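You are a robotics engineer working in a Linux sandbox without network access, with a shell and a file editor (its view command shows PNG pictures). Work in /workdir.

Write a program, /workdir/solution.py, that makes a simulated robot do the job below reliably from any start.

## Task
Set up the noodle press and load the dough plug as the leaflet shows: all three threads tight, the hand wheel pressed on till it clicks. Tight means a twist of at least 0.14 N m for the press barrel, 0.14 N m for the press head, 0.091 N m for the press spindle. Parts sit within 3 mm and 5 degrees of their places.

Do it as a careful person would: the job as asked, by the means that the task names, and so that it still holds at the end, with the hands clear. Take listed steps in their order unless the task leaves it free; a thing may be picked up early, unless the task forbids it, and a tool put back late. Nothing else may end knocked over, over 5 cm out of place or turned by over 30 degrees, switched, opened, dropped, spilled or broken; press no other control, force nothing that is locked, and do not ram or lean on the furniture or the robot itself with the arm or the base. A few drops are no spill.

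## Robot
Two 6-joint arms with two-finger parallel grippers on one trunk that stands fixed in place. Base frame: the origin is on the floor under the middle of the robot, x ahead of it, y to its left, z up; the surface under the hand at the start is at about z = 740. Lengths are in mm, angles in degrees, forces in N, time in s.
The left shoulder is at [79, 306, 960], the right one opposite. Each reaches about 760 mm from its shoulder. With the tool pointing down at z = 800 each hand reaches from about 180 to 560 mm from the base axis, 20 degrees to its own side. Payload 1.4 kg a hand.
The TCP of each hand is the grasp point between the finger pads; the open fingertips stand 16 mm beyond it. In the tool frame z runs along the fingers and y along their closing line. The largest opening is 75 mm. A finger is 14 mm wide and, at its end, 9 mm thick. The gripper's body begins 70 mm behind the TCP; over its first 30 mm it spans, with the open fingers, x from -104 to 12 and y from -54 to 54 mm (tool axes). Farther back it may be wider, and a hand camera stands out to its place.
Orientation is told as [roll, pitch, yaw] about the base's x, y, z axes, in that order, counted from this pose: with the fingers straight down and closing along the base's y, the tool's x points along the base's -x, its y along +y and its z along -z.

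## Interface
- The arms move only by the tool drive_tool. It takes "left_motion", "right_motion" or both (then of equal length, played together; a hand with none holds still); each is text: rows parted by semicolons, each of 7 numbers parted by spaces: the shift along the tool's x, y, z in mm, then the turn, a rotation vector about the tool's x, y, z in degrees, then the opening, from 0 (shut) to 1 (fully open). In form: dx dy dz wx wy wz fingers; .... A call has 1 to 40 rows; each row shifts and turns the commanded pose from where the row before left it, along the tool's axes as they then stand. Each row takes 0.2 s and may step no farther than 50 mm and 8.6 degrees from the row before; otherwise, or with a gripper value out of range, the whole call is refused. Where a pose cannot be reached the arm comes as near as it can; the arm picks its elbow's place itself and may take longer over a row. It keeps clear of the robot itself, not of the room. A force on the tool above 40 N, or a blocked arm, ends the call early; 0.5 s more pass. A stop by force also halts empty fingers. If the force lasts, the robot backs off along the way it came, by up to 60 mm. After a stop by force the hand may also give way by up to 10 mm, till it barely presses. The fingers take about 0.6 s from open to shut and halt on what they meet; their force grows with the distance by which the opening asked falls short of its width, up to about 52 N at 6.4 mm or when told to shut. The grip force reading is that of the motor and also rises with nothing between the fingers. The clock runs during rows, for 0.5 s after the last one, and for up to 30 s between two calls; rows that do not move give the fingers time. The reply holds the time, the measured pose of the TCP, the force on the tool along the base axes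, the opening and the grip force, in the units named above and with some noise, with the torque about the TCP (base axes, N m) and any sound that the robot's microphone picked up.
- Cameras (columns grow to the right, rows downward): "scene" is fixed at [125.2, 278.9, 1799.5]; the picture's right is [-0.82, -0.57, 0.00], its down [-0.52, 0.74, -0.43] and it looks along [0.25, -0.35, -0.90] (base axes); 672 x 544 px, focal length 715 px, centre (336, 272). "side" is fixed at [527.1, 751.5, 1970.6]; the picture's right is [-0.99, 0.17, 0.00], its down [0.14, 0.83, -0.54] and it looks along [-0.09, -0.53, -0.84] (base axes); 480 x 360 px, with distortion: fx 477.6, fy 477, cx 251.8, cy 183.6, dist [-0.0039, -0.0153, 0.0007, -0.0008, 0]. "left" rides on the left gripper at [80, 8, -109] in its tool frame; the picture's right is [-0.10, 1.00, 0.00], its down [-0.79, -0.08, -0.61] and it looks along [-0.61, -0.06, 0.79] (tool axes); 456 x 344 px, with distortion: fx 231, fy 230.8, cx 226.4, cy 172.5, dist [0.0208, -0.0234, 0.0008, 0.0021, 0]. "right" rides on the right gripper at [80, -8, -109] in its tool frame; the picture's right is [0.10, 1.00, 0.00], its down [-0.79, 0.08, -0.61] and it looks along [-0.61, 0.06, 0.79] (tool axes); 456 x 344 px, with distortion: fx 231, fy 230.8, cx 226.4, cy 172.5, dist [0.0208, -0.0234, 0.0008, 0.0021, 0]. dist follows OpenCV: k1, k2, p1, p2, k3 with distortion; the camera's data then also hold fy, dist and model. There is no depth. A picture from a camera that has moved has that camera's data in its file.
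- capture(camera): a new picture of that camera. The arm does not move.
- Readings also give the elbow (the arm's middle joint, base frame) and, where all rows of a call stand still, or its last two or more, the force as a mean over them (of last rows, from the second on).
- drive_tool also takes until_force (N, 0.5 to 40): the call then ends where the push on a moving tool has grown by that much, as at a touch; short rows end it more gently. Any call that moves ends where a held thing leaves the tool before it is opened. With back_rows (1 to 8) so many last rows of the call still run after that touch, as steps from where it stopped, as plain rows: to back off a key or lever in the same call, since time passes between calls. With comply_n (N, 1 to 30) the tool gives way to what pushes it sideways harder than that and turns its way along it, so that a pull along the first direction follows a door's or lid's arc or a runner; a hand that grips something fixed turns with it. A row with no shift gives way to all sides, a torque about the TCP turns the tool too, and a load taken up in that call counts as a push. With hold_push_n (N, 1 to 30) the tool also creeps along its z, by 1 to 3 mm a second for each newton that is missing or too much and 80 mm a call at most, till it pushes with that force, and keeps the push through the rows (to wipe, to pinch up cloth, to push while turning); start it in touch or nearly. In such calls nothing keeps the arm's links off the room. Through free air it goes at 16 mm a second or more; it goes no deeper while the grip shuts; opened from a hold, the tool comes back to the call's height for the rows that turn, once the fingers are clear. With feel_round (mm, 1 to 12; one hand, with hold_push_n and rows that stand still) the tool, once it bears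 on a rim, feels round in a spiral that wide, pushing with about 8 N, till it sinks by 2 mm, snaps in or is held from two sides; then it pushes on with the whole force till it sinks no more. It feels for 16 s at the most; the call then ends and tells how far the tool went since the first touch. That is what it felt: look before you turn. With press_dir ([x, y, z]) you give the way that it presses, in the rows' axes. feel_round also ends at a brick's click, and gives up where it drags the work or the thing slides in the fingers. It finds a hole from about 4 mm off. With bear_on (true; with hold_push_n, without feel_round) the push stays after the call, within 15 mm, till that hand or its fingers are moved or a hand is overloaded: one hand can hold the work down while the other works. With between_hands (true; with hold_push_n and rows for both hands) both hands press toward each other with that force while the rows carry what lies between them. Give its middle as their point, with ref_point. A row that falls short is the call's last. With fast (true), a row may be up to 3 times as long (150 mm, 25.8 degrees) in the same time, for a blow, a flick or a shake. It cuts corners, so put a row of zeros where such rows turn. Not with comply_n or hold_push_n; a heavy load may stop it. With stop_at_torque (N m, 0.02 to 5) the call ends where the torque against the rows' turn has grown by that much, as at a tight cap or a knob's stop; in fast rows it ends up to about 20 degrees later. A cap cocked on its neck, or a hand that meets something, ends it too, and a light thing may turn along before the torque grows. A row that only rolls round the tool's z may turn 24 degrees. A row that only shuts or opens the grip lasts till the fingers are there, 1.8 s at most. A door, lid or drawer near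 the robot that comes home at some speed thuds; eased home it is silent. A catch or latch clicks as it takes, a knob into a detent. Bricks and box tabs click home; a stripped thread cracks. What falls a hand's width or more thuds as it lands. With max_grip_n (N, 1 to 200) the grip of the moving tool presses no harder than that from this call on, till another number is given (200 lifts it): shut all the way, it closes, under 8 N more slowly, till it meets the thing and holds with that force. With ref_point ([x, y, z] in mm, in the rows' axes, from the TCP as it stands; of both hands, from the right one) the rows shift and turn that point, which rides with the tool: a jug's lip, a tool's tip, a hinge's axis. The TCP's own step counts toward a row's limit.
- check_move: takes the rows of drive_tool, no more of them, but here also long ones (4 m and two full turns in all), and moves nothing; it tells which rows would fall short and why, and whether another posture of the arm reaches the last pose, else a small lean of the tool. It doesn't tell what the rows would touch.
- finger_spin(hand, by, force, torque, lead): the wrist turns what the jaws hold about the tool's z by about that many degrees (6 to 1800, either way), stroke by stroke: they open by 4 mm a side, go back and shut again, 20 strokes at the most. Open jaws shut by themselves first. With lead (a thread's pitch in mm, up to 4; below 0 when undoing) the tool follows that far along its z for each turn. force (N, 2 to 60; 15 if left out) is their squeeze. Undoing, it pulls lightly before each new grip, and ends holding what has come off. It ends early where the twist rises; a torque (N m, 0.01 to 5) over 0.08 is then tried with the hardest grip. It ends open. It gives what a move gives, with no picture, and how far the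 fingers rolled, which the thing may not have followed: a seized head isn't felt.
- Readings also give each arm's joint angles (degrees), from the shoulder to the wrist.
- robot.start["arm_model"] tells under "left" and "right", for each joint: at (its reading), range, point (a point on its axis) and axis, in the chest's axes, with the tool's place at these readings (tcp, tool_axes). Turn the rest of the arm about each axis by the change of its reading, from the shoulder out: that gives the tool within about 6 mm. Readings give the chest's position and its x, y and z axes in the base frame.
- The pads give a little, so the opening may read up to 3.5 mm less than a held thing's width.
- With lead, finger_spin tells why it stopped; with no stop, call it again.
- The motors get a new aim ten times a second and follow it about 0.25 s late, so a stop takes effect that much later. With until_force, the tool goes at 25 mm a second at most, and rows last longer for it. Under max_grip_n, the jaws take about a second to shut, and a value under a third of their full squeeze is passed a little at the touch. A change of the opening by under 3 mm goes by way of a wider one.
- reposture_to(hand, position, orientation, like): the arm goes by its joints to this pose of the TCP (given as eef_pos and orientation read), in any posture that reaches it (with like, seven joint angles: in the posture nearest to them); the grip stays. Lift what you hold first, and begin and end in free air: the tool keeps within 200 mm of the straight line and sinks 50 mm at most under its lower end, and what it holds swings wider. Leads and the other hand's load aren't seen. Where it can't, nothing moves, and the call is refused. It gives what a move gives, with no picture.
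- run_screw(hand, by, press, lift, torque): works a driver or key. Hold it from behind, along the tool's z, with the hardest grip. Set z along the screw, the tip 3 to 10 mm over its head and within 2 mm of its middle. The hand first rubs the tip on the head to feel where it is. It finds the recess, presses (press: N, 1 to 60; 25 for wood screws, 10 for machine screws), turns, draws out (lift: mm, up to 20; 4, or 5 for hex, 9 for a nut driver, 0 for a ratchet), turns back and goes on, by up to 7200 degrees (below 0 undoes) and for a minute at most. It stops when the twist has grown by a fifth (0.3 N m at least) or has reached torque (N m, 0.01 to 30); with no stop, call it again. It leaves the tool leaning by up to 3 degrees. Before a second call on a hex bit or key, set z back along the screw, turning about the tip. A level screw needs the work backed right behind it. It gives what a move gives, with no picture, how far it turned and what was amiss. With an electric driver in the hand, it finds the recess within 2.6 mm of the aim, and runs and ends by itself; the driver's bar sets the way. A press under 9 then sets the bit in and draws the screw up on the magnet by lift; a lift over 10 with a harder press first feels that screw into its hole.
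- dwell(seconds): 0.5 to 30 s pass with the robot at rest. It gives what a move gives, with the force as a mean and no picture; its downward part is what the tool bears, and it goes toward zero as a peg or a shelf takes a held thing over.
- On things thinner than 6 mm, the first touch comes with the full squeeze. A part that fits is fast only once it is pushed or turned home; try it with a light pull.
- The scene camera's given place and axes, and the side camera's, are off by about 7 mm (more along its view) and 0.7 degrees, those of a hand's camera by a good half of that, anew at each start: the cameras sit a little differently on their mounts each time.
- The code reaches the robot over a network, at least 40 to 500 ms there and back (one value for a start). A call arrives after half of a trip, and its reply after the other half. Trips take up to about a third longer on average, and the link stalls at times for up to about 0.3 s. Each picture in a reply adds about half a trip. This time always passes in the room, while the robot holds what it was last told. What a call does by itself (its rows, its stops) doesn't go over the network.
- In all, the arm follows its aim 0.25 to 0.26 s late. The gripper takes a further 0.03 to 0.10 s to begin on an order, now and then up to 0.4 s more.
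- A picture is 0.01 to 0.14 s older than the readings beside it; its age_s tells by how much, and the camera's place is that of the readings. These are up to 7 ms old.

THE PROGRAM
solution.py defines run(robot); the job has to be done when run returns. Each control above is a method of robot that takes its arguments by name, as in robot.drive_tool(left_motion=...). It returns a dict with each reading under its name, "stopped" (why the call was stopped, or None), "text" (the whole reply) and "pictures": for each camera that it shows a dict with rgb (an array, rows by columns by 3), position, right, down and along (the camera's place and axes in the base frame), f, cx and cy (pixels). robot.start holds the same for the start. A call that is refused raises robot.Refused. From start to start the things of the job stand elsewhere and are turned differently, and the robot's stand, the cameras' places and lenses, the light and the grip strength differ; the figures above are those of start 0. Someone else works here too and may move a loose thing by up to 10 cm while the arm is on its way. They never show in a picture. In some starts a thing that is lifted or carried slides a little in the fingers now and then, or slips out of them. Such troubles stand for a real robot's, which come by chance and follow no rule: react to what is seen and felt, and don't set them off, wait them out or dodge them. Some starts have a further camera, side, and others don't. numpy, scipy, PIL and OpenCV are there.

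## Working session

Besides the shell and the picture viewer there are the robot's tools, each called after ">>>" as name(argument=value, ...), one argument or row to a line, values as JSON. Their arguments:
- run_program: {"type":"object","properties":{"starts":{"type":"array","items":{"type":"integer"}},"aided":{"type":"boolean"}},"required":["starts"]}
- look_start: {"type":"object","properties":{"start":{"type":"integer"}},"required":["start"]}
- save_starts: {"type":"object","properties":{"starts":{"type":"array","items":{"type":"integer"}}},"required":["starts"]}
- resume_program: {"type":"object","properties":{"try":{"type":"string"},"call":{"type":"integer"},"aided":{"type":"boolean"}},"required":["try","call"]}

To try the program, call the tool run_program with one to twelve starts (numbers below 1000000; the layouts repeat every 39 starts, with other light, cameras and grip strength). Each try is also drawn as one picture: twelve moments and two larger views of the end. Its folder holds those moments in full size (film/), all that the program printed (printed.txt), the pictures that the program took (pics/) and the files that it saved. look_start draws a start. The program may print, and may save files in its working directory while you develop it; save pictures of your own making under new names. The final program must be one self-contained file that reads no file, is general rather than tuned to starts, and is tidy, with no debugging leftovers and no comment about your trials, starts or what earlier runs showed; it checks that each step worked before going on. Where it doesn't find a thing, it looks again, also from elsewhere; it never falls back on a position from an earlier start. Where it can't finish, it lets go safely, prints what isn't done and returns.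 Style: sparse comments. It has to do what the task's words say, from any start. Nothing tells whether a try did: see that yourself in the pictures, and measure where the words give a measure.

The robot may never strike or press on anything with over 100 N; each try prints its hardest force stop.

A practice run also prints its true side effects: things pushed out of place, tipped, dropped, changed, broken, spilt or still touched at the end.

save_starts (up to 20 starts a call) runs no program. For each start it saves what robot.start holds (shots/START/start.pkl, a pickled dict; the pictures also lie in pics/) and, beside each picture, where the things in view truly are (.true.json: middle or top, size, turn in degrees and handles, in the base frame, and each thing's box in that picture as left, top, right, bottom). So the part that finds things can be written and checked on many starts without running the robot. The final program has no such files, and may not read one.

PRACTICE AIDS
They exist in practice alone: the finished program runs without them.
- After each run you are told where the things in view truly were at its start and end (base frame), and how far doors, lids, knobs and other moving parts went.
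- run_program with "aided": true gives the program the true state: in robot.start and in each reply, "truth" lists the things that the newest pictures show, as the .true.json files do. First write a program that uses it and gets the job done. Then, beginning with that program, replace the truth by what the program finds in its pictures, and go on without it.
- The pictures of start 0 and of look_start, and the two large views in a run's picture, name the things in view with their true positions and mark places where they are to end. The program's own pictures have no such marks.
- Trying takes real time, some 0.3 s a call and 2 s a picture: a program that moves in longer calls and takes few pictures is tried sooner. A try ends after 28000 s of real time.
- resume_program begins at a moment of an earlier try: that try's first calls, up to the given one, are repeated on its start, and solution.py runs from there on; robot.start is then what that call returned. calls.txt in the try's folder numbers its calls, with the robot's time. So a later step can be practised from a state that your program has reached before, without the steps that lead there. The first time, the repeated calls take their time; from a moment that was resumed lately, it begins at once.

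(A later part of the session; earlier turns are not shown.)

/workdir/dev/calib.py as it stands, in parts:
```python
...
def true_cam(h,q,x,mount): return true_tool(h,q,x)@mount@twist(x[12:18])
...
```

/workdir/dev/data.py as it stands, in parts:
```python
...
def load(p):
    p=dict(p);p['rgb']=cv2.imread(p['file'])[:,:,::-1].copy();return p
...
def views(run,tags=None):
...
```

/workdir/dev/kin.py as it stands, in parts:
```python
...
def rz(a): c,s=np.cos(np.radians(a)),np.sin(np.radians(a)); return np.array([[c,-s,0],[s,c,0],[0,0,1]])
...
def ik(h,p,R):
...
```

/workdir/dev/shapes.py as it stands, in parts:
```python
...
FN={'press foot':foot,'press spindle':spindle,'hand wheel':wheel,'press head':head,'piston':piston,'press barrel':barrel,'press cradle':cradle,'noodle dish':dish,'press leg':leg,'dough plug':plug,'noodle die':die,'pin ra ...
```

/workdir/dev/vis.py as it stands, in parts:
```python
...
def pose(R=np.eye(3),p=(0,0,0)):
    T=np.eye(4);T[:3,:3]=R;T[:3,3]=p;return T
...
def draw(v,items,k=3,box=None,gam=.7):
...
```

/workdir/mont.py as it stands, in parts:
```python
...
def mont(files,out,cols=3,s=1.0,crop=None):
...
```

```bash
cd /workdir; ls; ls dev runs; cat dev/kin.py; cat dev/lib.py
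```

```text
dev
mont.py
pics
runs
shots
solution.py
start0
tmp
dev:
__pycache__
calib.py
data.py
hand.py
kin.py
lib.py
shapefit.py
shapes.py
vis.py

runs:
003_start7
004_start0
005_start1
005_start3
006_start1
006_start12
006_start19
006_start3
007_start10
007_start3
import numpy as np
from scipy.spatial.transform import Rotation as Ro
R0=np.diag([-1.,1,-1])
def rot(rpy): return Ro.from_euler('xyz',rpy,degrees=True).as_matrix()@R0
def rpy(R): return Ro.from_matrix(R@R0).as_euler('xyz',degrees=True)
def rx(a): c,s=np.cos(np.radians(a)),np.sin(np.radians(a)); return np.array([[1,0,0],[0,c,-s],[0,s,c]])
def ry(a): c,s=np.cos(np.radians(a)),np.sin(np.radians(a)); return np.array([[c,0,s],[0,1,0],[-s,0,c]])
def rz(a): c,s=np.cos(np.radians(a)),np.sin(np.radians(a)); return np.array([[c,-s,0],[s,c,0],[0,0,1]])
SIDE={'left':1,'right':-1}
LO=np.array([-148,-88,2,-88,2,-118.]);HI=np.array([173,118,175,88,178,118.])
G=np.array([74.25,166.05,44.0])
def fk(h,q,G=G):
    s=SIDE[h]
    R=rz(-s*q[0]);p=np.array([60,300*s,960.])+R@[20,0,0]
    R=R@ry(q[1]);p=p+R@[0,0,264]
    R=R@ry(q[2]);p=p+R@[-60,0,245]
    R=R@ry(q[3]);p=p+R@[0,0,G[0]]
    R=R@rx(-s*(q[4]-90))@rz(-s*q[5])
    return p+R@[G[2],0,G[1]],R
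def ik(h,p,R):
    s=SIDE[h]
    w=p-R@[G[2],0,G[1]]-[60,300*s,960]
    a=np.degrees(np.arctan2(w[1],w[0]));M=rz(-a)@R
    tot=np.degrees(np.arctan2(M[0,2],M[2,2]))%360
    M=ry(-tot)@M
    b=np.degrees(np.arctan2(-M[1,2],M[2,2]));M=rx(-b)@M
    c=np.degrees(np.arctan2(M[1,0],M[0,0]))
    r=np.hypot(w[0],w[1])-20-G[0]*np.sin(np.radians(tot));z=w[2]-G[0]*np.cos(np.radians(tot))
    L=np.hypot(245,60);k=(r*r+z*z-264**2-L*L)/(2*264*L)
    if abs(k)>1: return None
    e=np.arccos(k)
    q2=np.degrees(np.arctan2(r,z)-np.arctan2(L*np.sin(e),264+L*np.cos(e)))
    q3=np.degrees(e+np.arctan2(60,245))
    return np.array([-s*a,q2,q3,tot-q2-q3,90-s*b,-s*c])
def jq(r,h): return np.delete(r[h+'_joint angles'],2)
import pickle,time
from kin import *
np.set_printoptions(suppress=True,precision=2,linewidth=200)
BASE={'left':np.array([60,300.]),'right':np.array([60,-300.])}
def ok(h,p,R,m=0):
    q=ik(h,np.asarray(p,float),R)
    return q is not None and (q>LO+m).all() and (q<HI-m).all() and q[2]>22
def frame(yaw,tilt=0): return rz(yaw)@ry(-tilt)@R0
def azim(h,p): d=np.asarray(p[:2])-BASE[h]; return np.degrees(np.arctan2(d[1],d[0]))
class Bot:
    def __init__(s,robot):
        s.robot=robot;s.r=robot.start;s.log=[];s.n=0;s.truth=robot.start.get('truth')
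        s.cmd={h:s.pose(h) for h in SIDE};s.g={h:min(1,s.r[h+'_grip_width']/75) for h in SIDE}
    def pose(s,h): return np.array(s.r[h+'_eef_pos']),rot(s.r[h+'_orientation'])
    def call(s,name,tag=None,**k):
        r=getattr(s.robot,name)(**k);s.n+=1
        if 't' in r: s.r=r
        if 'truth' in r: s.truth=r['truth']
        pics={c:{a:b for a,b in p.items() if a!='rgb'} for c,p in r.get('pictures',{}).items()}
        s.log.append(dict(n=s.n,name=name,tag=tag,k=k,r={**r,'pictures':pics},cmd=dict(s.cmd),last={a:b for a,b in s.r.items() if a not in('pictures','truth')}))
        return r
    def rows(s,h,poses):
        p0,Ra=s.cmd[h];out=[]
        for p,R,g in poses:
            d=np.round(Ra.T@(p-p0),3);w=np.round(Ro.from_matrix(Ra.T@R).as_rotvec(degrees=True),3)
            out.append(' '.join('%.3f'%v for v in [*d,*w,g]))
            p0=p0+Ra@d;Ra=Ra@Ro.from_rotvec(w,degrees=True).as_matrix()
        s.cmd[h]=(p0,Ra);s.g[h]=g
        return ';'.join(out)
    def line(s,a,b,g,step=40,turn=8):
        w=Ro.from_matrix(a[1].T@b[1]).as_rotvec()
        n=int(max(np.linalg.norm(b[0]-a[0])/step,np.degrees(np.linalg.norm(w))/turn))+1
        return [(a[0]+(b[0]-a[0])*i/n,a[1]@Ro.from_rotvec(w*i/n).as_matrix(),g) for i in range(1,n+1)]
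    def play(s,h,P,tag=None,**k):
        for i in range(0,len(P),40):
            r=s.call('drive_tool',tag,**{h+'_motion':s.rows(h,P[i:i+40])},**k)
            if r['stopped']:
                print('STOP',r['stopped']);s.cmd[h]=s.pose(h);break
        return r
    def go(s,h,*way,g=None,step=40,turn=8,tag=None,**k):
        g=s.g[h] if g is None else g
        a=s.cmd[h];P=[]
        for p,R in way:
            b=(np.array(p,float),R);P+=s.line(a,b,g,step,turn);a=b
        bad=[i for i,(p,R,_) in enumerate(P) if not ok(h,p,R)]
        if bad: print('UNREACH',h,bad,len(P),P[bad[0]][0]);return None
        return s.play(h,P,tag,**k)
    def grip(s,h,g,n=1,**k): return s.play(h,[(*s.cmd[h],g)]*n,**k)
    def cap(s,c,tag=None): return s.call('capture',tag,camera=c)['pictures'][c]
    def thing(s,name): return [t for t in s.truth if t['name']==name]
    def save(s): pickle.dump(s.log,open('log.pkl','wb'))
    def show(s,h,msg=''):
        r=s.r;extra=[l for l in r['text'].split('\n') if not l.startswith(('left_','right_','chest','t:')) and 'joints allow' not in l]
        print(s.n,msg,r[h+'_eef_pos'],r[h+'_orientation'],'F',r[h+'_contact_force'],'T',r[h+'_torque'],'w',r[h+'_grip_width'],r[h+'_grasp_force'],r['stopped'],extra)
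```

```bash
cd /workdir; cat dev/vis.py; cat dev/hand.py
```

```text
import numpy as np,cv2
from scipy.spatial.transform import Rotation as Ro
from kin import rx,ry,rz
def pose(R=np.eye(3),p=(0,0,0)):
    T=np.eye(4);T[:3,:3]=R;T[:3,3]=p;return T
def inv(T): return pose(T[:3,:3].T,-T[:3,:3].T@T[:3,3])
def apply(T,X): return X@T[:3,:3].T+T[:3,3]
def twist(v): return pose(Ro.from_rotvec(v[3:],degrees=True).as_matrix(),v[:3])
def untwist(T): return np.r_[T[:3,3],Ro.from_matrix(T[:3,:3]).as_rotvec(degrees=True)]
def unit(v): return v/(np.linalg.norm(v,axis=-1,keepdims=True)+1e-12)

class Shape:
    """Turned bodies (x, y, profile of r, z) and flat slabs (outline, z0, z1)."""
    def __init__(s,bodies,slabs=(),counts=None):
        s.bodies=[(np.array([x,y,0.]),np.array([v[:2] for v in p],float),[len(v)==2 for v in p]) for x,y,p in bodies]
        s.slabs=[(np.array(o,float),a,b,closed) for o,a,b,closed in slabs]
        X,T=[],[];s.counts=[]
        def cnt(n):
            s.counts.append(counts[len(s.counts)] if counts else n);return s.counts[-1]
        for c,prof,sharp in s.bodies:
            for (r,z),e in zip(prof,sharp):
                if r>0 and e:
                    n=cnt(int(np.clip(r*2.5,16,130)));a=(np.arange(n)+.5)*2*np.pi/n
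                    X.append(c+np.c_[r*np.cos(a),r*np.sin(a),np.full(n,z)]);T.append(np.c_[-np.sin(a),np.cos(a),np.zeros(n)])
        out=[np.zeros((sum(map(len,X)),3))]
        for o,z0,z1,closed in s.slabs:
            for i in range(len(o)):
                a,b=o[i],o[(i+1)%len(o)]
                if not closed and i%2: continue
                n=cnt(int(np.linalg.norm(b-a)/3)+1);f=(np.arange(n)[:,None]+.5)/n;t=unit(b-a)
                for z,k in((z1,0),(z0,1)):
                    X.append(np.c_[a+(b-a)*f,np.full(n,z)]);T.append(np.tile([*t,0],(n,1)));out.append(np.tile([t[1]*k,-t[0]*k,0],(n,1)))
        s.X,s.T,s.out=np.vstack(X),np.vstack(T),np.vstack(out)
        s.seg=np.array([[*c[:2],*a,*b] for c,p,_ in s.bodies for a,b in zip(p,p[1:])])
        rows=[]
        for g in s.seg:
            n=cnt(int(abs(g[5]-g[3])/2))
            rows+=[[*g,(i+.5)/n,k] for i in range(n) for k in(1,-1)]
        s.flank=np.array(rows).reshape(-1,8)
    def edges(s,eye):
        x,y,r0,z0,r1,z1,f,k=s.flank.T
        r,z=r0+(r1-r0)*f,z0+(z1-z0)*f
        c=(r+(r1-r0)/(z1-z0)*(eye[2]-z))/np.hypot(eye[0]-x,eye[1]-y)
        a=np.arctan2(eye[1]-y,eye[0]-x)+k*np.arccos(np.clip(c,-1,1))
        X=np.c_[x+r*np.cos(a),y+r*np.sin(a),z];T=unit(np.c_[(r1-r0)*np.cos(a),(r1-r0)*np.sin(a),z1-z0])
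        ok=np.r_[((eye-s.X)*s.out).sum(1)>=0,(abs(c)<.9)&(z1>z0)]
        return np.vstack([s.X,X]),np.vstack([s.T,T]),ok
    def hides(s,X,eye,near=.6):
        d=unit(eye-X);x,y,r0,z0,r1,z1=s.seg.T
        px,py,pz=X[:,:1]-x,X[:,1:2]-y,X[:,2:]
        dx,dy,dz=d[:,:1],d[:,1:2],d[:,2:]
        flat=abs(z1-z0)<1e-6
        k=(r1-r0)/np.where(flat,1,z1-z0);r=r0+k*(pz-z0)
        A=dx*dx+dy*dy-(k*dz)**2;B=px*dx+py*dy-r*k*dz;D=B*B-A*(px*px+py*py-r*r)
        hit=np.zeros(A.shape,bool)
        with np.errstate(all='ignore'):
            for sign in(1,-1):
                t=(-B+sign*np.sqrt(D))/A;z=pz+t*dz
                hit|=~flat&(t>near)&((z-z0)*(z-z1)<=0)
            t=(z0-pz)/dz;r=np.hypot(px+t*dx,py+t*dy)
            hit|=flat&(t>near)&((r-r0)*(r-r1)<=0)
            hit=hit.any(1)
            for o,z0,z1,_ in s.slabs:
                for z in(z1,(z0+z1)/2):
                    t=(z-X[:,2])/d[:,2];P=X[:,None,:2]+t[:,None,None]*d[:,None,:2]-o;e=np.roll(o,-1,0)-o
                    cross=(P[...,1]*(P[...,1]-e[:,1])<0)&(P[...,0]<e[:,0]*P[...,1]/e[:,1])
                    hit|=(t>(near if z==z1 else 1e9))&(cross.sum(1)%2==1)
        return hit

class View:
    def __init__(s,pic):
        s.rgb=pic['rgb'];s.h,s.w=s.rgb.shape[:2]
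        s.T=pose(Ro.from_matrix(np.c_[pic['right'],pic['down'],pic['along']]).as_matrix(),pic['position'])
        s.f=np.array([pic['f'],pic.get('fy',pic['f'])]);s.c=np.array([pic['cx'],pic['cy']])
        s.dist=np.array(pic.get('dist',np.zeros(5)),float)
        s.im=cv2.GaussianBlur(np.sqrt(s.rgb.astype(np.float32)+8)*20,(0,0),.6)
        s.blind=None
    def project(s,Y):
        x=Y[...,:2]/np.maximum(Y[...,2:],1);r=np.minimum((x*x).sum(-1,keepdims=True),2.5)
        k1,k2,p1,p2,k3=s.dist;xy=x[...,:1]*x[...,1:]
        x=x*(1+r*(k1+r*(k2+r*k3)))+2*xy*[p1,p2]+(r+2*x*x)*[p2,p1]
        return x*s.f+s.c
    def inside(s,uv,m=3): return (uv[...,0]>m)&(uv[...,0]<s.w-1-m)&(uv[...,1]>m)&(uv[...,1]<s.h-1-m)
    def outline(s,shape,T,others=(),full=False):
        """Visible edge points of shape at T (camera frame): points, pixels, normals."""
        eye=inv(T)[:3,3];X,D,ok=shape.edges(eye)
        Y=apply(T,X);uv=s.project(Y)
        ok&=s.inside(uv)&(Y[:,2]>20)
        if s.blind is not None: ok[ok]=~s.blind(Y[ok],uv[ok])
        ok[ok]=~shape.hides(X[ok],eye)
        for sh,U in others:
            V=inv(U);ok[ok]=~sh.hides(apply(V,Y[ok]),V[:3,3],1.5)
        t=s.project(Y[ok]+.1*D[ok]@T[:3,:3].T)-uv[ok]
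        res=X[ok],uv[ok],unit(t)[:,::-1]*[1,-1]
        return (*res,ok) if full else res
    def peaks(s,uv,n,reach):
        """Edge candidates along the normals: offsets and strengths."""
        o=np.arange(-reach-1,reach+1.1,.5);t=n[:,::-1]*[1,-1]
        P=(uv[:,None]+o[:,None]*n[:,None]).astype(np.float32)
        c=sum(cv2.remap(s.im,P+np.float32(k*t[:,None]),None,cv2.INTER_CUBIC,borderMode=cv2.BORDER_REPLICATE) for k in(-1.2,0,1.2))/3
        g=np.linalg.norm(c[:,2:]-c[:,:-2],axis=2)
        a,b,e=g[:,:-2],g[:,1:-1],g[:,2:]
        top=(b>a)&(b>=e)
        off=o[2:-2]+.25*(a-e)/np.where(top,a-2*b+e,-1)*top
        return off,np.where(top,b**2/(b**2+25),0)*np.sqrt(b/(b+20))
    def slopes(s,T,X,n):
        """Shift along the normals (px) per mm of the points, in the shape's axes."""
        Y=apply(T,X);uv=s.project(Y)
        return np.stack([((s.project(Y+.1*T[:3,k])-uv)*n).sum(1)*10 for k in range(3)],1)
def jac(g,X): return np.c_[g,np.cross(X,g)*np.pi/180]
def assign(off,st,pred,sig):
    L=st*np.exp(-.5*((off-pred[:,None])/sig)**2)
    tot=L.sum(1)+1e-12
    return (L*off).sum(1)/tot,tot/(tot+.08)
def refine(v,shape,T,info,others=(),sigs=(3,2,1.3,.9,.7),T0=None):
    """Fit the pose T (shape in camera); info is the prior's information about T0."""
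    T0=T if T0 is None else T0
    for sig in sigs:
        X,uv,n=v.outline(shape,T,others)
        if len(X)<8: return T,np.zeros((6,6)),0,0
        off,st=v.peaks(uv,n,int(2.5*sig+1.5));J=jac(v.slopes(T,X,n),X)
        e0=untwist(inv(T0)@T);d=np.zeros(6)
        for _ in range(5):
            y,w=assign(off,st,J@d,sig)
            H=(J.T*w)@J/max(sig,1)**2
            d=np.linalg.solve(H+info,(J.T*w)@y/max(sig,1)**2-info@e0)
        T=T@twist(d)
    return T,H,w.mean(),len(X)
def draw(v,items,k=3,box=None,gam=.7):
    im=cv2.resize((255*(v.rgb[:,:,::-1]/255)**gam).astype(np.uint8),None,fx=k,fy=k,interpolation=cv2.INTER_CUBIC)
    U=[]
    for i,(sh,T) in enumerate(items):
        X,uv,n=v.outline(sh,T,items[:i]+items[i+1:]);U.append(uv)
        for p in uv: cv2.circle(im,tuple(np.round(((p+.5)*k-.5)*8).astype(int)),6,(0,255,0),-1,cv2.LINE_AA,3)
    if box:
        uv=np.vstack(U)
        if not len(uv): return np.zeros((box,box,3),np.uint8)
        c=(uv.min(0)+uv.max(0))/2*k;r=(uv.max(0)-uv.min(0)).max()*k*.56
        im=cv2.resize(cv2.getRectSubPix(im,(int(2*r),int(2*r)),tuple(c)),(box,box),interpolation=cv2.INTER_AREA)
    return im
def responses(v):
    if not hasattr(v,'resp'):
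        gx,gy=cv2.Sobel(v.im,-1,1,0)/8,cv2.Sobel(v.im,-1,0,1)/8
        a,b,c=(gx*gx).sum(2),(gx*gy).sum(2),(gy*gy).sum(2)
        t=np.arange(12)[:,None,None]*np.float32(np.pi/12)
        g=np.sqrt(np.maximum(a*np.cos(t)**2+2*b*np.cos(t)*np.sin(t)+c*np.sin(t)**2,0)).astype(np.float32)
        v.resp=np.maximum(g-1.5*np.roll(g,6,0),-.3*g)/(g+4)
    return v.resp
def shift_search(v,shape,T,reach,others=()):
    """Best picture shift of the outline; gives the moved pose and its score."""
    X,uv,n=v.outline(shape,T,others)
    if len(X)<8: return T,0
    R=np.pad(responses(v),((0,0),(reach,reach),(reach,reach)))
    b=np.round(np.arctan2(n[:,1],n[:,0])/np.pi*12).astype(int)%12
    S=sum(R[k,y:y+2*reach+1,x:x+2*reach+1] for k,(x,y) in zip(b,np.round(uv).astype(int)))/len(X)
    y,x=np.unravel_index(S.argmax(),S.shape)
    T=T.copy();T[:2,3]+=(np.array([x,y])-reach)/v.f*apply(T,X)[:,2].mean()
    return T,S.max()
from vis import *
from kin import *
FINGER=np.array([[-42.6,2.1,-29.5],[-7.55,.2,11.05],[5.75,.8,16.95],[8.6,2.6,13.4],[9.35,7.05,-14.45],[8.8,22.95,-50.95],[5.15,25.65,-68.65],
 [-52.6,1.85,-41.65],[-5.7,-.85,12.5],[5.9,.05,16.6],[9,1.35,12.8],[9.25,5.95,-14],[9.45,23.2,-55.6],[7.85,24.55,-64.15]])
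FINGER+=[-1.2,0,-.6]
def fingers(h,w):
    F=FINGER+[0,w/2,0];F[:7,1]*=SIDE[h];F[7:,1]*=-SIDE[h];return F[:7],F[7:]
class Fingers:
    def __init__(s,h,w):
        X,D=[],[]
        for F in fingers(h,w):
            for a,b,n in zip(F,F[1:],(22,7,2,10,30,12)):
                X.append(a+(b-a)*np.linspace(.1,.9,n)[:,None]);D.append(np.tile(unit(b-a),(n,1)))
        s.X,s.D=np.vstack(X),np.vstack(D)
    def edges(s,eye): return s.X,s.D,np.ones(len(s.X),bool)
    def hides(s,X,eye,near=0): return np.zeros(len(X),bool)
def blind(v,h,w,mount):
    T=inv(mount);m=np.zeros((v.h,v.w),np.uint8)
    P=[v.project(apply(T,F)) for F in fingers(h,w)]
    for p in P: cv2.fillPoly(m,[np.round(np.vstack([p,[[p[-1,0],v.h],[p[0,0],v.h]]])).astype(np.int32)],1)
    cv2.fillPoly(m,[np.round(v.project(apply(T,np.array([[12,-56,-62],[12,56,-62],[30,45,-92],[30,-45,-92.]])))).astype(np.int32)],1)
    m=cv2.dilate(m,np.ones((5,5),np.uint8));v.mask=m
    def f(Y,uv):
        i=np.round(uv).astype(int);return (m[i[:,1],i[:,0]]>0)&(apply(mount,Y)[:,0]<11)
    v.blind=f
def fit_mount(views,h,M0):
    info=np.diag([1/12,1/6,1/20,8,8,8]);T0=inv(M0);T=T0
    for v,w in views:
        T,H,q,n=refine(v,Fingers(h,w),T,info,sigs=(7,5,4,3,2,1.3,1,.8) if T is T0 else (1.3,1,.8),T0=T0)
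        info=info+H;T0=T
    return inv(T)
```

```bash
cd /workdir; cat dev/calib.py; cat dev/shapes.py; cat dev/shapefit.py; cat dev/data.py; cat mont.py; cat solution.py
```

```text
from hand import *
SPREAD=np.array([1,1,1,2,2,4, 6,6,4,.7,.7,.4, .6,.6,.6,.12,.12,.12, .6,.6,.6])
def true_tool(h,q,x):
    m2,m3,m4=np.sin(np.radians(np.cumsum(q[1:4])-[0,14,0]))
    d=x[:6]+[0,(.3+x[18])*(m2-.6)+(.3+x[19])*(m3-1),(.3+x[19])*(m3-1),(.4+x[20])*m4,0,0]
    p,R=fk(h,q+d);c=pose(p=[350,50*SIDE[h],800])
    return c@twist(x[6:12])@inv(c)@pose(R,p)
def true_cam(h,q,x,mount): return true_tool(h,q,x)@mount@twist(x[12:18])
def adjust(h,mount,obs,x,fixed=None):
    """obs: (q,key,W,T,H); W start pose of thing key."""
    keys={};W=[]
    for o in obs:
        if o[1] not in keys: keys[o[1]]=len(W);W.append(o[2])
    y=np.zeros((len(W),3));pr=np.r_[1/SPREAD**2,np.tile([4,4,4] if fixed else [1e-3,1e-3,1e-3],len(W))]
    N=np.diag([.3,.3,.3,.02,.02,.02]);x=x.copy()
    for it in range(6):
        A=np.diag(pr);g=-pr*np.r_[x,y.ravel()];chi=[]
        for q,k,_,T,H in obs:
            i=keys[k];f=lambda z:untwist(inv(T)@inv(true_cam(h,q,z[:21],mount))@W[i]@twist([z[21],z[22],0,0,0,z[23]]))
            z=np.r_[x,y[i]];e=f(z);J=np.stack([(f(z+.01*d)-e)*100 for d in np.eye(24)],1)
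            He=H@np.linalg.inv(np.eye(6)+N@H);c=e@He@e;chi.append(c);He=He/(1+c/(12 if it>1 else 200))
            idx=np.r_[0:21,21+3*i:24+3*i];A[np.ix_(idx,idx)]+=J.T@He@J;g[idx]-=J.T@He@e
        d=np.linalg.solve(A,g);x+=d[:21];y+=d[21:].reshape(-1,3)
    return x,np.array(chi)
from vis import *
def three(r,a0=0): return [(r*np.cos(a),r*np.sin(a)) for a in np.radians([a0,a0+120,a0+240])]
def foot(t=14,tz=12,ri=32.5,ro=36,rh=18,rb=66,br=11.7,hr=6.3,hc=7.8,hz=30.6,top=32,a0=90,R=85,counts=None):
    return Shape([(0,0,[(R,0,0),(R,tz),(83,t,0),(ro,t,0),(ro,rh),(ri,rh),(ri,t,0),(0,t)])]+[(x,y,[(br,t),(br,top),(hc,top,0),(hr,hz),(hr,t,0)]) for x,y in three(rb,a0)],counts=counts)
def spindle(rs=5,z0=26,z1=42,rp=4.5,zp=50,rt=3,R=13,counts=None):
    return Shape([(0,0,[(rs,0),(rs,z0,0),(R,z0),(R,z1),(rp,z1),(rp,zp,0),(rt,55),(0,55)])],counts=counts)
def wheel(rm=25,a=2,z0=15,z1=25,rh=10,a0=0,counts=None):
    t=np.arange(48)*np.pi/24;r=rm+a*np.cos(6*(t-np.radians(a0)))
    return Shape([(0,0,[(rh,0,0),(rh,z0,0)])],[(np.c_[r*np.cos(t),r*np.sin(t)],z0,z1,True)],counts=counts)
def head(R=29,z1=24,rb=11,hc=7,hr=5,hz=32,counts=None):
    return Shape([(0,0,[(R,0),(R,z1),(rb,z1),(rb,34),(hc,34),(hr,hz),(hr,20,0)])],counts=counts)
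def piston(R=21,z1=10,rs=8,zt=29.5,counts=None):
    return Shape([(0,0,[(R,0),(R,z1),(rs,z1),(rs,zt),(0,30)])],counts=counts)
def barrel(R=29,z1=12,ro=25,ri=22,zt=77,counts=None):
    return Shape([(0,0,[(R,0),(R,z1),(ro,z1),(ro,zt),(ri,zt),(ri,5,0)])],counts=counts)
def cradle(R=29,z1=8,ro=25,ri=21.5,zl=8,rl=17,wa=8,za=8,re=12,ze=8,hr=4.5,rb=66,zt=17,a0=0,counts=None):
    arms=[(np.array([[R-1,-wa],[rb-9,-wa],[rb-9,wa],[R-1,wa]])@rz(a+a0)[:2,:2].T,0,za,False) for a in(0,120,240)]
    return Shape([(0,0,[(R,0),(R,z1),(ro,z1,0),(ro,zt),(ri,zt),(ri,zl,0),(rl,zl),(rl,0,0)])]+[(x,y,[(re,0),(re,ze),(hr,ze),(hr,0,0)]) for x,y in three(rb,a0)],arms,counts=counts)
def dish(R=44.5,zt=28,rb=31,ri=26,zi=4,counts=None):
    return Shape([(0,0,[(rb,0),(R,zt),(ri,zi),(0,zi)])],counts=counts)
def leg(R=6,z1=76,rp=4,zp=83,rt=2,counts=None):
    return Shape([(0,0,[(R,0),(R,z1),(rp,z1,0),(rp,zp,0),(rt,89),(0,89)])],counts=counts)
def plug(R=19,z0=2,z1=36,rt=15,counts=None):
    return Shape([(0,0,[(17,0,0),(R,z0),(R,z1),(rt,40),(0,40)])],counts=counts)
def die(R=21,z0=1,z1=17,rh=12,a0=0,counts=None):
    return Shape([(0,0,[(20,0,0),(R,z0),(R,z1),(20,18,0),(0,18)])],counts=counts)
def rack(L=100,W=30,counts=None):
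    return Shape([(x,0,[(7,26),(6.5,20,0)]) for x in(-75,-25,25,75)],[([(-L,-W),(L,-W),(L,W),(-L,W)],0,26,True)],counts=counts)
FN={'press foot':foot,'press spindle':spindle,'hand wheel':wheel,'press head':head,'piston':piston,'press barrel':barrel,'press cradle':cradle,'noodle dish':dish,'press leg':leg,'dough plug':plug,'noodle die':die,'pin rack':rack}
from data import *
from shapes import *
import inspect
np.set_printoptions(suppress=True,precision=2,linewidth=200)
def shapefit(fn,free,obs,sigs=(2,2,1.5,1.5,1,1,.8,.8,.7,.7),ps=1.5):
    """obs: list of [view,T,T0,info]"""
    par={k:inspect.signature(fn).parameters[k].default for k in free};p0=np.array(list(par.values()),float);x=p0.copy()
    counts=fn().counts
    for sig in sigs:
        sh=fn(**dict(zip(free,x)),counts=counts);alt=[fn(**dict(zip(free,x+.02*e)),counts=counts) for e in np.eye(len(x))]
        Hs=np.eye(len(x))/ps**2;gs=-Hs@(x-p0);loc=[];Q=[]
        for o in obs:
            v,T,T0,info=o[:4]
            X,uv,n,ok=v.outline(sh,T,o[4] if len(o)>4 else (),full=True)
            if len(X)<10: loc.append(None);continue
            eye=inv(T)[:3,3];G=v.slopes(T,X,n);J=jac(G,X)
            S=np.stack([((a.edges(eye)[0][ok]-X)*G).sum(1)/.02 for a in alt],1)
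            off,st=v.peaks(uv,n,int(2.5*sig+1.5));y,w=assign(off,st,np.zeros(len(X)),sig);Q.append((w.mean(),np.sqrt((w*y*y).sum()/w.sum())));w=w/max(sig,1)**2
            A=np.linalg.inv((J.T*w)@J+info);B=(J.T*w)@S;g=(J.T*w)@y-info@untwist(inv(T0)@T)
            Hs+=(S.T*w)@S-B.T@A@B;gs+=(S.T*w)@y-B.T@A@g;loc.append((A,B,g))
        d=np.linalg.solve(Hs,gs);x+=d
        for o,l in zip(obs,loc):
            if l: o[1]=o[1]@twist(l[0]@(l[2]-l[1]@d))
    print(fn.__name__,np.mean(Q,0),','.join(f'{k}={a:.2f}' for k,a in zip(free,x)))
    return fn(**dict(zip(free,x)))
def section(obs,cs,rr,zz,k=14,step=.2,prof=None):
    r=np.arange(*rr,step);z=np.arange(*zz,step);R,Z=np.meshgrid(r,z[::-1]);acc=np.zeros(R.shape);cnt=acc+1e-6
    for o in obs:
        v,T=o[:2]
        g=cv2.GaussianBlur(v.im,(0,0),.3);gx,gy=cv2.Sobel(g,-1,1,0,ksize=1)/2,cv2.Sobel(g,-1,0,1,ksize=1)/2
        for c in cs:
            for a in np.random.uniform(0,6.28)+np.arange(12)*np.pi/6:
                X=np.stack([c[0]+R*np.cos(a),c[1]+R*np.sin(a),Z],-1);Y=apply(T,X);uv=v.project(Y).astype(np.float32)
                m=Y[len(z)//2,len(r)//2];n=unit(v.project(m+T[:3,:3]@[-np.sin(a),np.cos(a),0])-v.project(m))[::-1]*[1,-1]
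                ok=v.inside(uv)&(cv2.remap(v.mask,uv,None,cv2.INTER_NEAREST)==0)
                e=np.linalg.norm(cv2.remap(gx,uv,None,cv2.INTER_CUBIC)*n[0]+cv2.remap(gy,uv,None,cv2.INTER_CUBIC)*n[1],axis=2)
                w=(150/m[2])**3
                acc+=ok*e/(e+15)*w;cnt+=ok*w
    a=acc/cnt;a=a-.8*cv2.GaussianBlur(a,(0,0),1.2/step);a=(a-a.min())/(a.max()-a.min())
    im=cv2.applyColorMap((cv2.resize(a,None,fx=k*step,fy=k*step,interpolation=cv2.INTER_CUBIC).clip(0,1)*255).astype(np.uint8),cv2.COLORMAP_INFERNO)
    P=lambda x,y:(int((x-r[0]+step/2)*k),int((z[-1]-y+step/2)*k))
    for x in range(int(np.ceil(rr[0]/2))*2,int(rr[1]),2): cv2.line(im,P(x,zz[0]),P(x,zz[0]+.7),(255,255,255));x%4 or cv2.putText(im,str(x),P(x-.6,zz[0]+1),0,.4,(255,255,255))
    for y in range(int(np.ceil(zz[0]/2))*2,int(zz[1]),2): cv2.line(im,P(rr[0],y),P(rr[0]+.7,y),(255,255,255));y%4 or cv2.putText(im,str(y),P(rr[0]+.8,y-.3),0,.4,(255,255,255))
    if prof is not None:
        for p in prof: cv2.circle(im,P(*p[:2]),3,(0,255,0),1)
    return im
import pickle,json,cv2,numpy as np,glob,os
def pics(run):
    L=pickle.load(open(f'{run}/log.pkl','rb'));out=[]
    F=sorted([f for f in glob.glob(f'{run}/pics/*.png') if not os.path.basename(f).startswith('000')],key=lambda f:int(os.path.basename(f).split('_')[0]))
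    C=[l for l in L if l['name']=='capture'];assert len(F)==len(C),(len(F),len(C))
    for l,f in zip(C,F):
        c=l['k']['camera'];p=dict(l['r']['pictures'][c]);assert c in f
        p['file']=f;p['hand']=c;p['tag']=l['tag'];p['last']=l['last'];p['truth']=l['r'].get('truth');p['n']=l['n']
        out.append(p)
    return out
def load(p):
    p=dict(p);p['rgb']=cv2.imread(p['file'])[:,:,::-1].copy();return p
from hand import *
def views(run,tags=None):
    P=pics(run);out=[]
    for h in SIDE:
        Q=[p for p in P if p['hand']==h]
        if not Q: continue
        tool=lambda p:pose(rot(p['last'][h+'_orientation']),p['last'][h+'_eef_pos'])
        op=[p for p in Q if p['last'][h+'_grip_width']>70][:5]
        V=[(View(load(p)),p['last'][h+'_grip_width']) for p in op]
        d=pickle.load(open(f"shots/{run.split('start')[-1]}/start.pkl",'rb'));M0=inv(pose(rot(d[h+'_orientation']),d[h+'_eef_pos']))@View(d['pictures'][h]).T
        M=fit_mount(V,h,M0)
        for p in Q:
            if tags and p['tag'] not in tags: continue
            v=View(load(p));v.p=p;v.hand=h;v.mount=M;v.read=v.T@inv(M0);v.given=M0;v.T=v.read@M;blind(v,h,p['last'][h+'_grip_width'],M);out.append(v)
    return out
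import sys,cv2,numpy as np,os
def mont(files,out,cols=3,s=1.0,crop=None):
    ims=[]
    for f in files:
        im=cv2.imread(f) if isinstance(f,str) else f
        if crop: im=im[crop[1]:crop[3],crop[0]:crop[2]]
        im=cv2.resize(im,None,fx=s,fy=s,interpolation=cv2.INTER_CUBIC)
        if isinstance(f,str): cv2.putText(im,os.path.basename(f)[:-4],(5,15),0,.5,(0,255,255),1)
        ims.append(im)
    H=max(i.shape[0] for i in ims);W=max(i.shape[1] for i in ims)
    ims=[np.pad(i,((0,H-i.shape[0]),(0,W-i.shape[1]),(0,0))) for i in ims]
    while len(ims)%cols: ims.append(ims[0]*0)
    cv2.imwrite(out,np.vstack([np.hstack(ims[i:i+cols]) for i in range(0,len(ims),cols)]))
if __name__=='__main__':
    mont(sys.argv[3:],'tmp/m.png',int(sys.argv[1]),float(sys.argv[2]))
import sys;sys.path.insert(0,'/workdir/dev')
from lib import *
def run(robot):
    b=Bot(robot)
    try: main(b)
    finally: b.save()
def main(b):
    T=list(b.truth)
    def thing(n): return [t for t in T if t['name']==n][0]
    def look(h,name,views):
        t=thing(name);c=np.array(t['centre'])
        for yaw,tilt,back,up in views:
            R=frame(azim(h,c)+yaw,tilt)
            d=rz(azim(h,c)+yaw)@[1,0,0]
            cam=c-d*back+[0,0,up]
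            p=cam-R@[80,0,-109]
            p[2]=max(p[2],t['foot_top_z'][1]+28)
            if not ok(h,p,R): print('skip',name,yaw,tilt);continue
            hi=lambda x:np.array([x[0],x[1],max(x[2],880)])
            if b.go(h,(hi(b.cmd[h][0]),b.cmd[h][1]),(hi(p),R),(p,R)) is None: continue
            b.cap(h,name);print(b.n,name,yaw,tilt)
    b.go('left',([250,420,960],frame(0)))
    V=[(0,0,70,110),(0,20,90,60),(60,0,70,110),(-60,0,70,110),(0,-20,30,100)]
    for n in('press barrel','press head','hand wheel','piston','noodle die','dough plug'): look('right',n,V)
    b.go('right',(b.cmd['right'][0]+[0,0,80],b.cmd['right'][1]),([250,-420,960],frame(0)))
    for n in('press spindle','press cradle','noodle dish','press foot','press leg'): look('left',n,V)
```

View /workdir/start0/pics/000_scene.png

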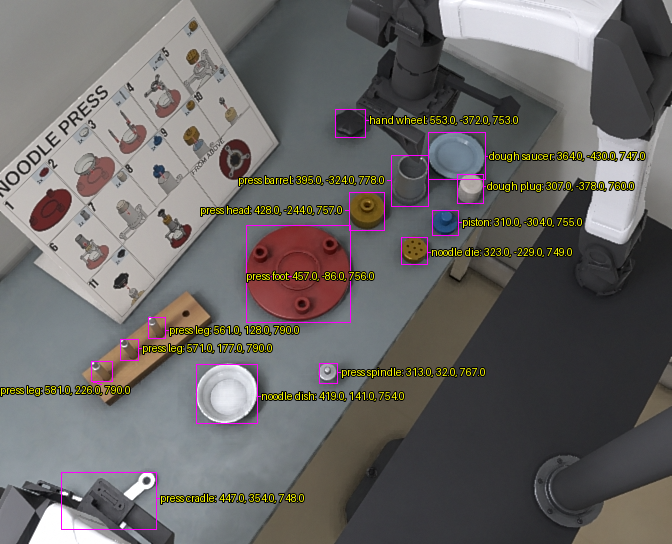

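```bash
cd /workdir; cat runs/007_start3/printed.txt | head -70; ls runs/007_start3/pics | head -80; ls tmp | head -50
```

```text
3 press barrel 0 0
5 press barrel 0 20
7 press barrel 60 0
9 press barrel -60 0
skip press barrel 0 -20
11 press head 0 0
13 press head 0 20
15 press head 60 0
17 press head -60 0
skip press head 0 -20
19 hand wheel 0 0
21 hand wheel 0 20
23 hand wheel 60 0
25 hand wheel -60 0
27 hand wheel 0 -20
29 piston 0 0
31 piston 0 20
33 piston 60 0
35 piston -60 0
37 piston 0 -20
skip noodle die 0 0
39 noodle die 0 20
skip noodle die 60 0
skip noodle die -60 0
skip noodle die 0 -20
41 dough plug 0 0
43 dough plug 0 20
45 dough plug 60 0
47 dough plug -60 0
UNREACH right [9] 12 [ 388.17 -451.31  880.  ]
50 press spindle 0 0
52 press spindle 0 20
54 press spindle 60 0
56 press spindle -60 0
UNREACH left [9] 12 [357.48  92.48 880.  ]
58 press cradle 0 0
60 press cradle 0 20
62 press cradle 60 0
64 press cradle -60 0
66 press cradle 0 -20
68 noodle dish 0 0
70 noodle dish 0 20
72 noodle dish 60 0
74 noodle dish -60 0
76 noodle dish 0 -20
78 press foot 0 0
80 press foot 0 20
82 press foot 60 0
84 press foot -60 0
skip press foot 0 -20
86 press leg 0 0
88 press leg 0 20
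90 press leg 60 0
92 press leg -60 0
skip press leg 0 -20
000_left.json
000_left.png
000_right.json
000_right.png
000_scene.json
000_scene.png
000_side.json
000_side.png
003_right.json
003_right.png
006_right.json
006_right.png
008_right.json
008_right.png
011_right.json
011_right.png
013_right.json
013_right.png
016_right.json
016_right.png
018_right.json
018_right.png
021_right.json
021_right.png
023_right.json
023_right.png
026_right.json
026_right.png
028_right.json
028_right.png
031_right.json
031_right.png
033_right.json
033_right.png
036_right.json
036_right.png
038_right.json
038_right.png
041_right.json
041_right.png
044_right.json
044_right.png
046_right.json
046_right.png
049_right.json
049_right.png
051_right.json
051_right.png
054_right.json
054_right.png
056_right.json
056_right.png
059_right.json
059_right.png
063_left.json
063_left.png
065_left.json
065_left.png
068_left.json
068_left.png
070_left.json
070_left.png
073_left.json
073_left.png
075_left.json
075_left.png
078_left.json
078_left.png
080_left.json
080_left.png
083_left.json
083_left.png
085_left.json
085_left.png
087_left.json
087_left.png
090_left.json
090_left.png
092_left.json
092_left.png
X.pkl
cal.pkl
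err.py
err2.py
fing.pkl
fing.py
lay.py
m.png
m1.png
s0.png
s0l.png
stat.py
t.py
t2.py
```

```bash
cd /workdir; cat tmp/t2.py; cat > tmp/obs.py <<'E'
import sys;sys.path.insert(0,'/workdir/dev');sys.path.insert(0,'/workdir')
from shapefit import *
from calib import *
from mont import mont
X=pickle.load(open('/workdir/tmp/X.pkl','rb'))
def getobs(name,run='runs/007_start3',st=3):
    out=[]
    for v in views(run,[name]):
        h=v.hand;x,M=X[(st,h)];q=ik(h,v.read[:3,3],v.read[:3,:3]);C=true_cam(h,q,x,M)
        ts=[t for t in v.p['truth'] if t['name']==name]
        for t in ts[:1]:
            W=pose(rz(t['yaw']),[*t['centre'][:2],t['foot_top_z'][0]])
            T=inv(C)@W;out.append([v,T,T.copy(),np.diag([.3,.3,1,2,2,.05])])
    return out
E
cat > tmp/t3.py <<'E'
from obs import *
ims=[]
for n in ['press barrel','press head','hand wheel','piston']:
    O=getobs(n)
    for o in O[:4]:
        im=draw(o[0],[(FN[n](),o[1])],k=4,box=330);ims.append(im)
mont(ims,'tmp/m.png',4,1)
E
python tmp/t3.py
```

```text
import sys;sys.path.insert(0,'dev')
from kin import *
import pickle
np.set_printoptions(suppress=True,precision=2,linewidth=200)
rs=[pickle.load(open(f'shots/{i}/start.pkl','rb')) for i in range(39)]+[l[4] for l in pickle.load(open('runs/004_start0/log.pkl','rb')) if l[0]=='go']
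from scipy.optimize import least_squares
for h in('left','right'):
    def f(g): return np.concatenate([fk(h,jq(r,h),g)[0]-r[h+'_eef_pos'] for r in rs])
    s=least_squares(f,G);print(s.x,s.fun.std())
for r in rs[39:]:
    print(jq(r,'right'),fk('right',jq(r,'right'))[0]-r['right_eef_pos'])
print(jq(rs[-1],'left'))
```

View /workdir/tmp/m.png

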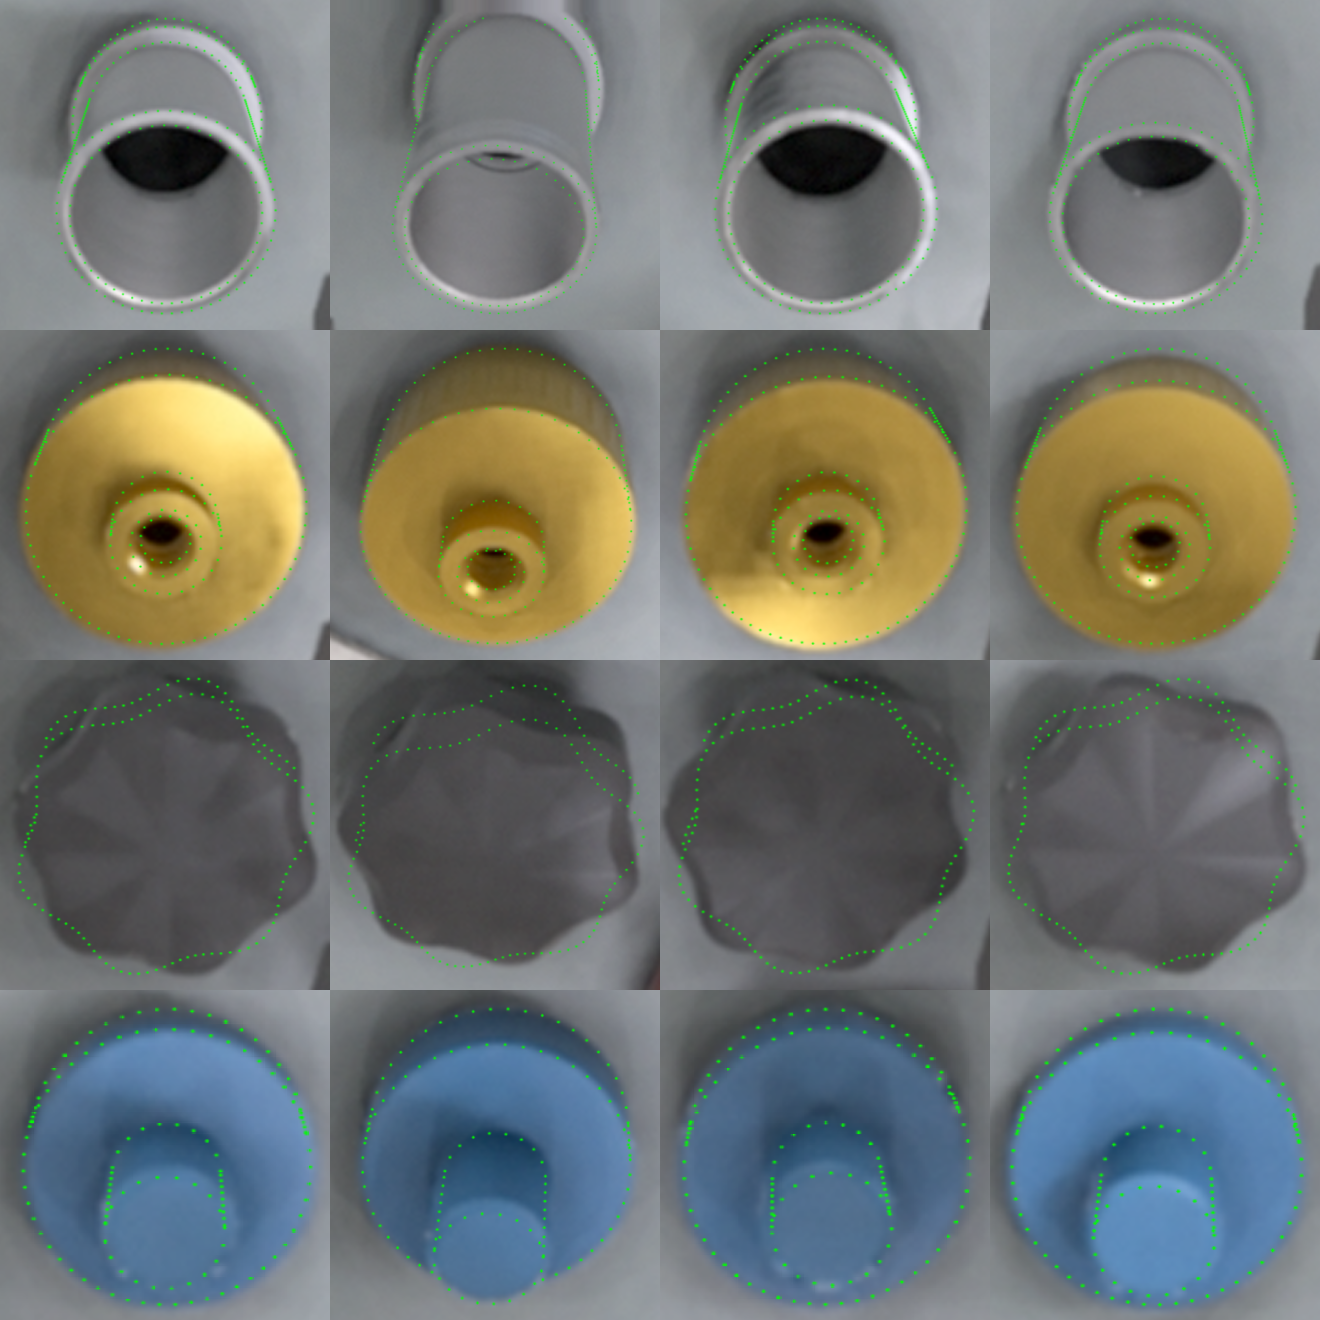

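```bash
cd /workdir; cat > tmp/t3.py <<'E'
from obs import *
ims=[]
for n in ['dough plug','press spindle','press cradle','noodle dish']:
    O=getobs(n)
    for o in O[:4]:
        im=draw(o[0],[(FN[n](),o[1])],k=4,box=330);ims.append(im)
mont(ims,'tmp/m.png',4,1)
E
python tmp/t3.py
```

```text
(no output)
```

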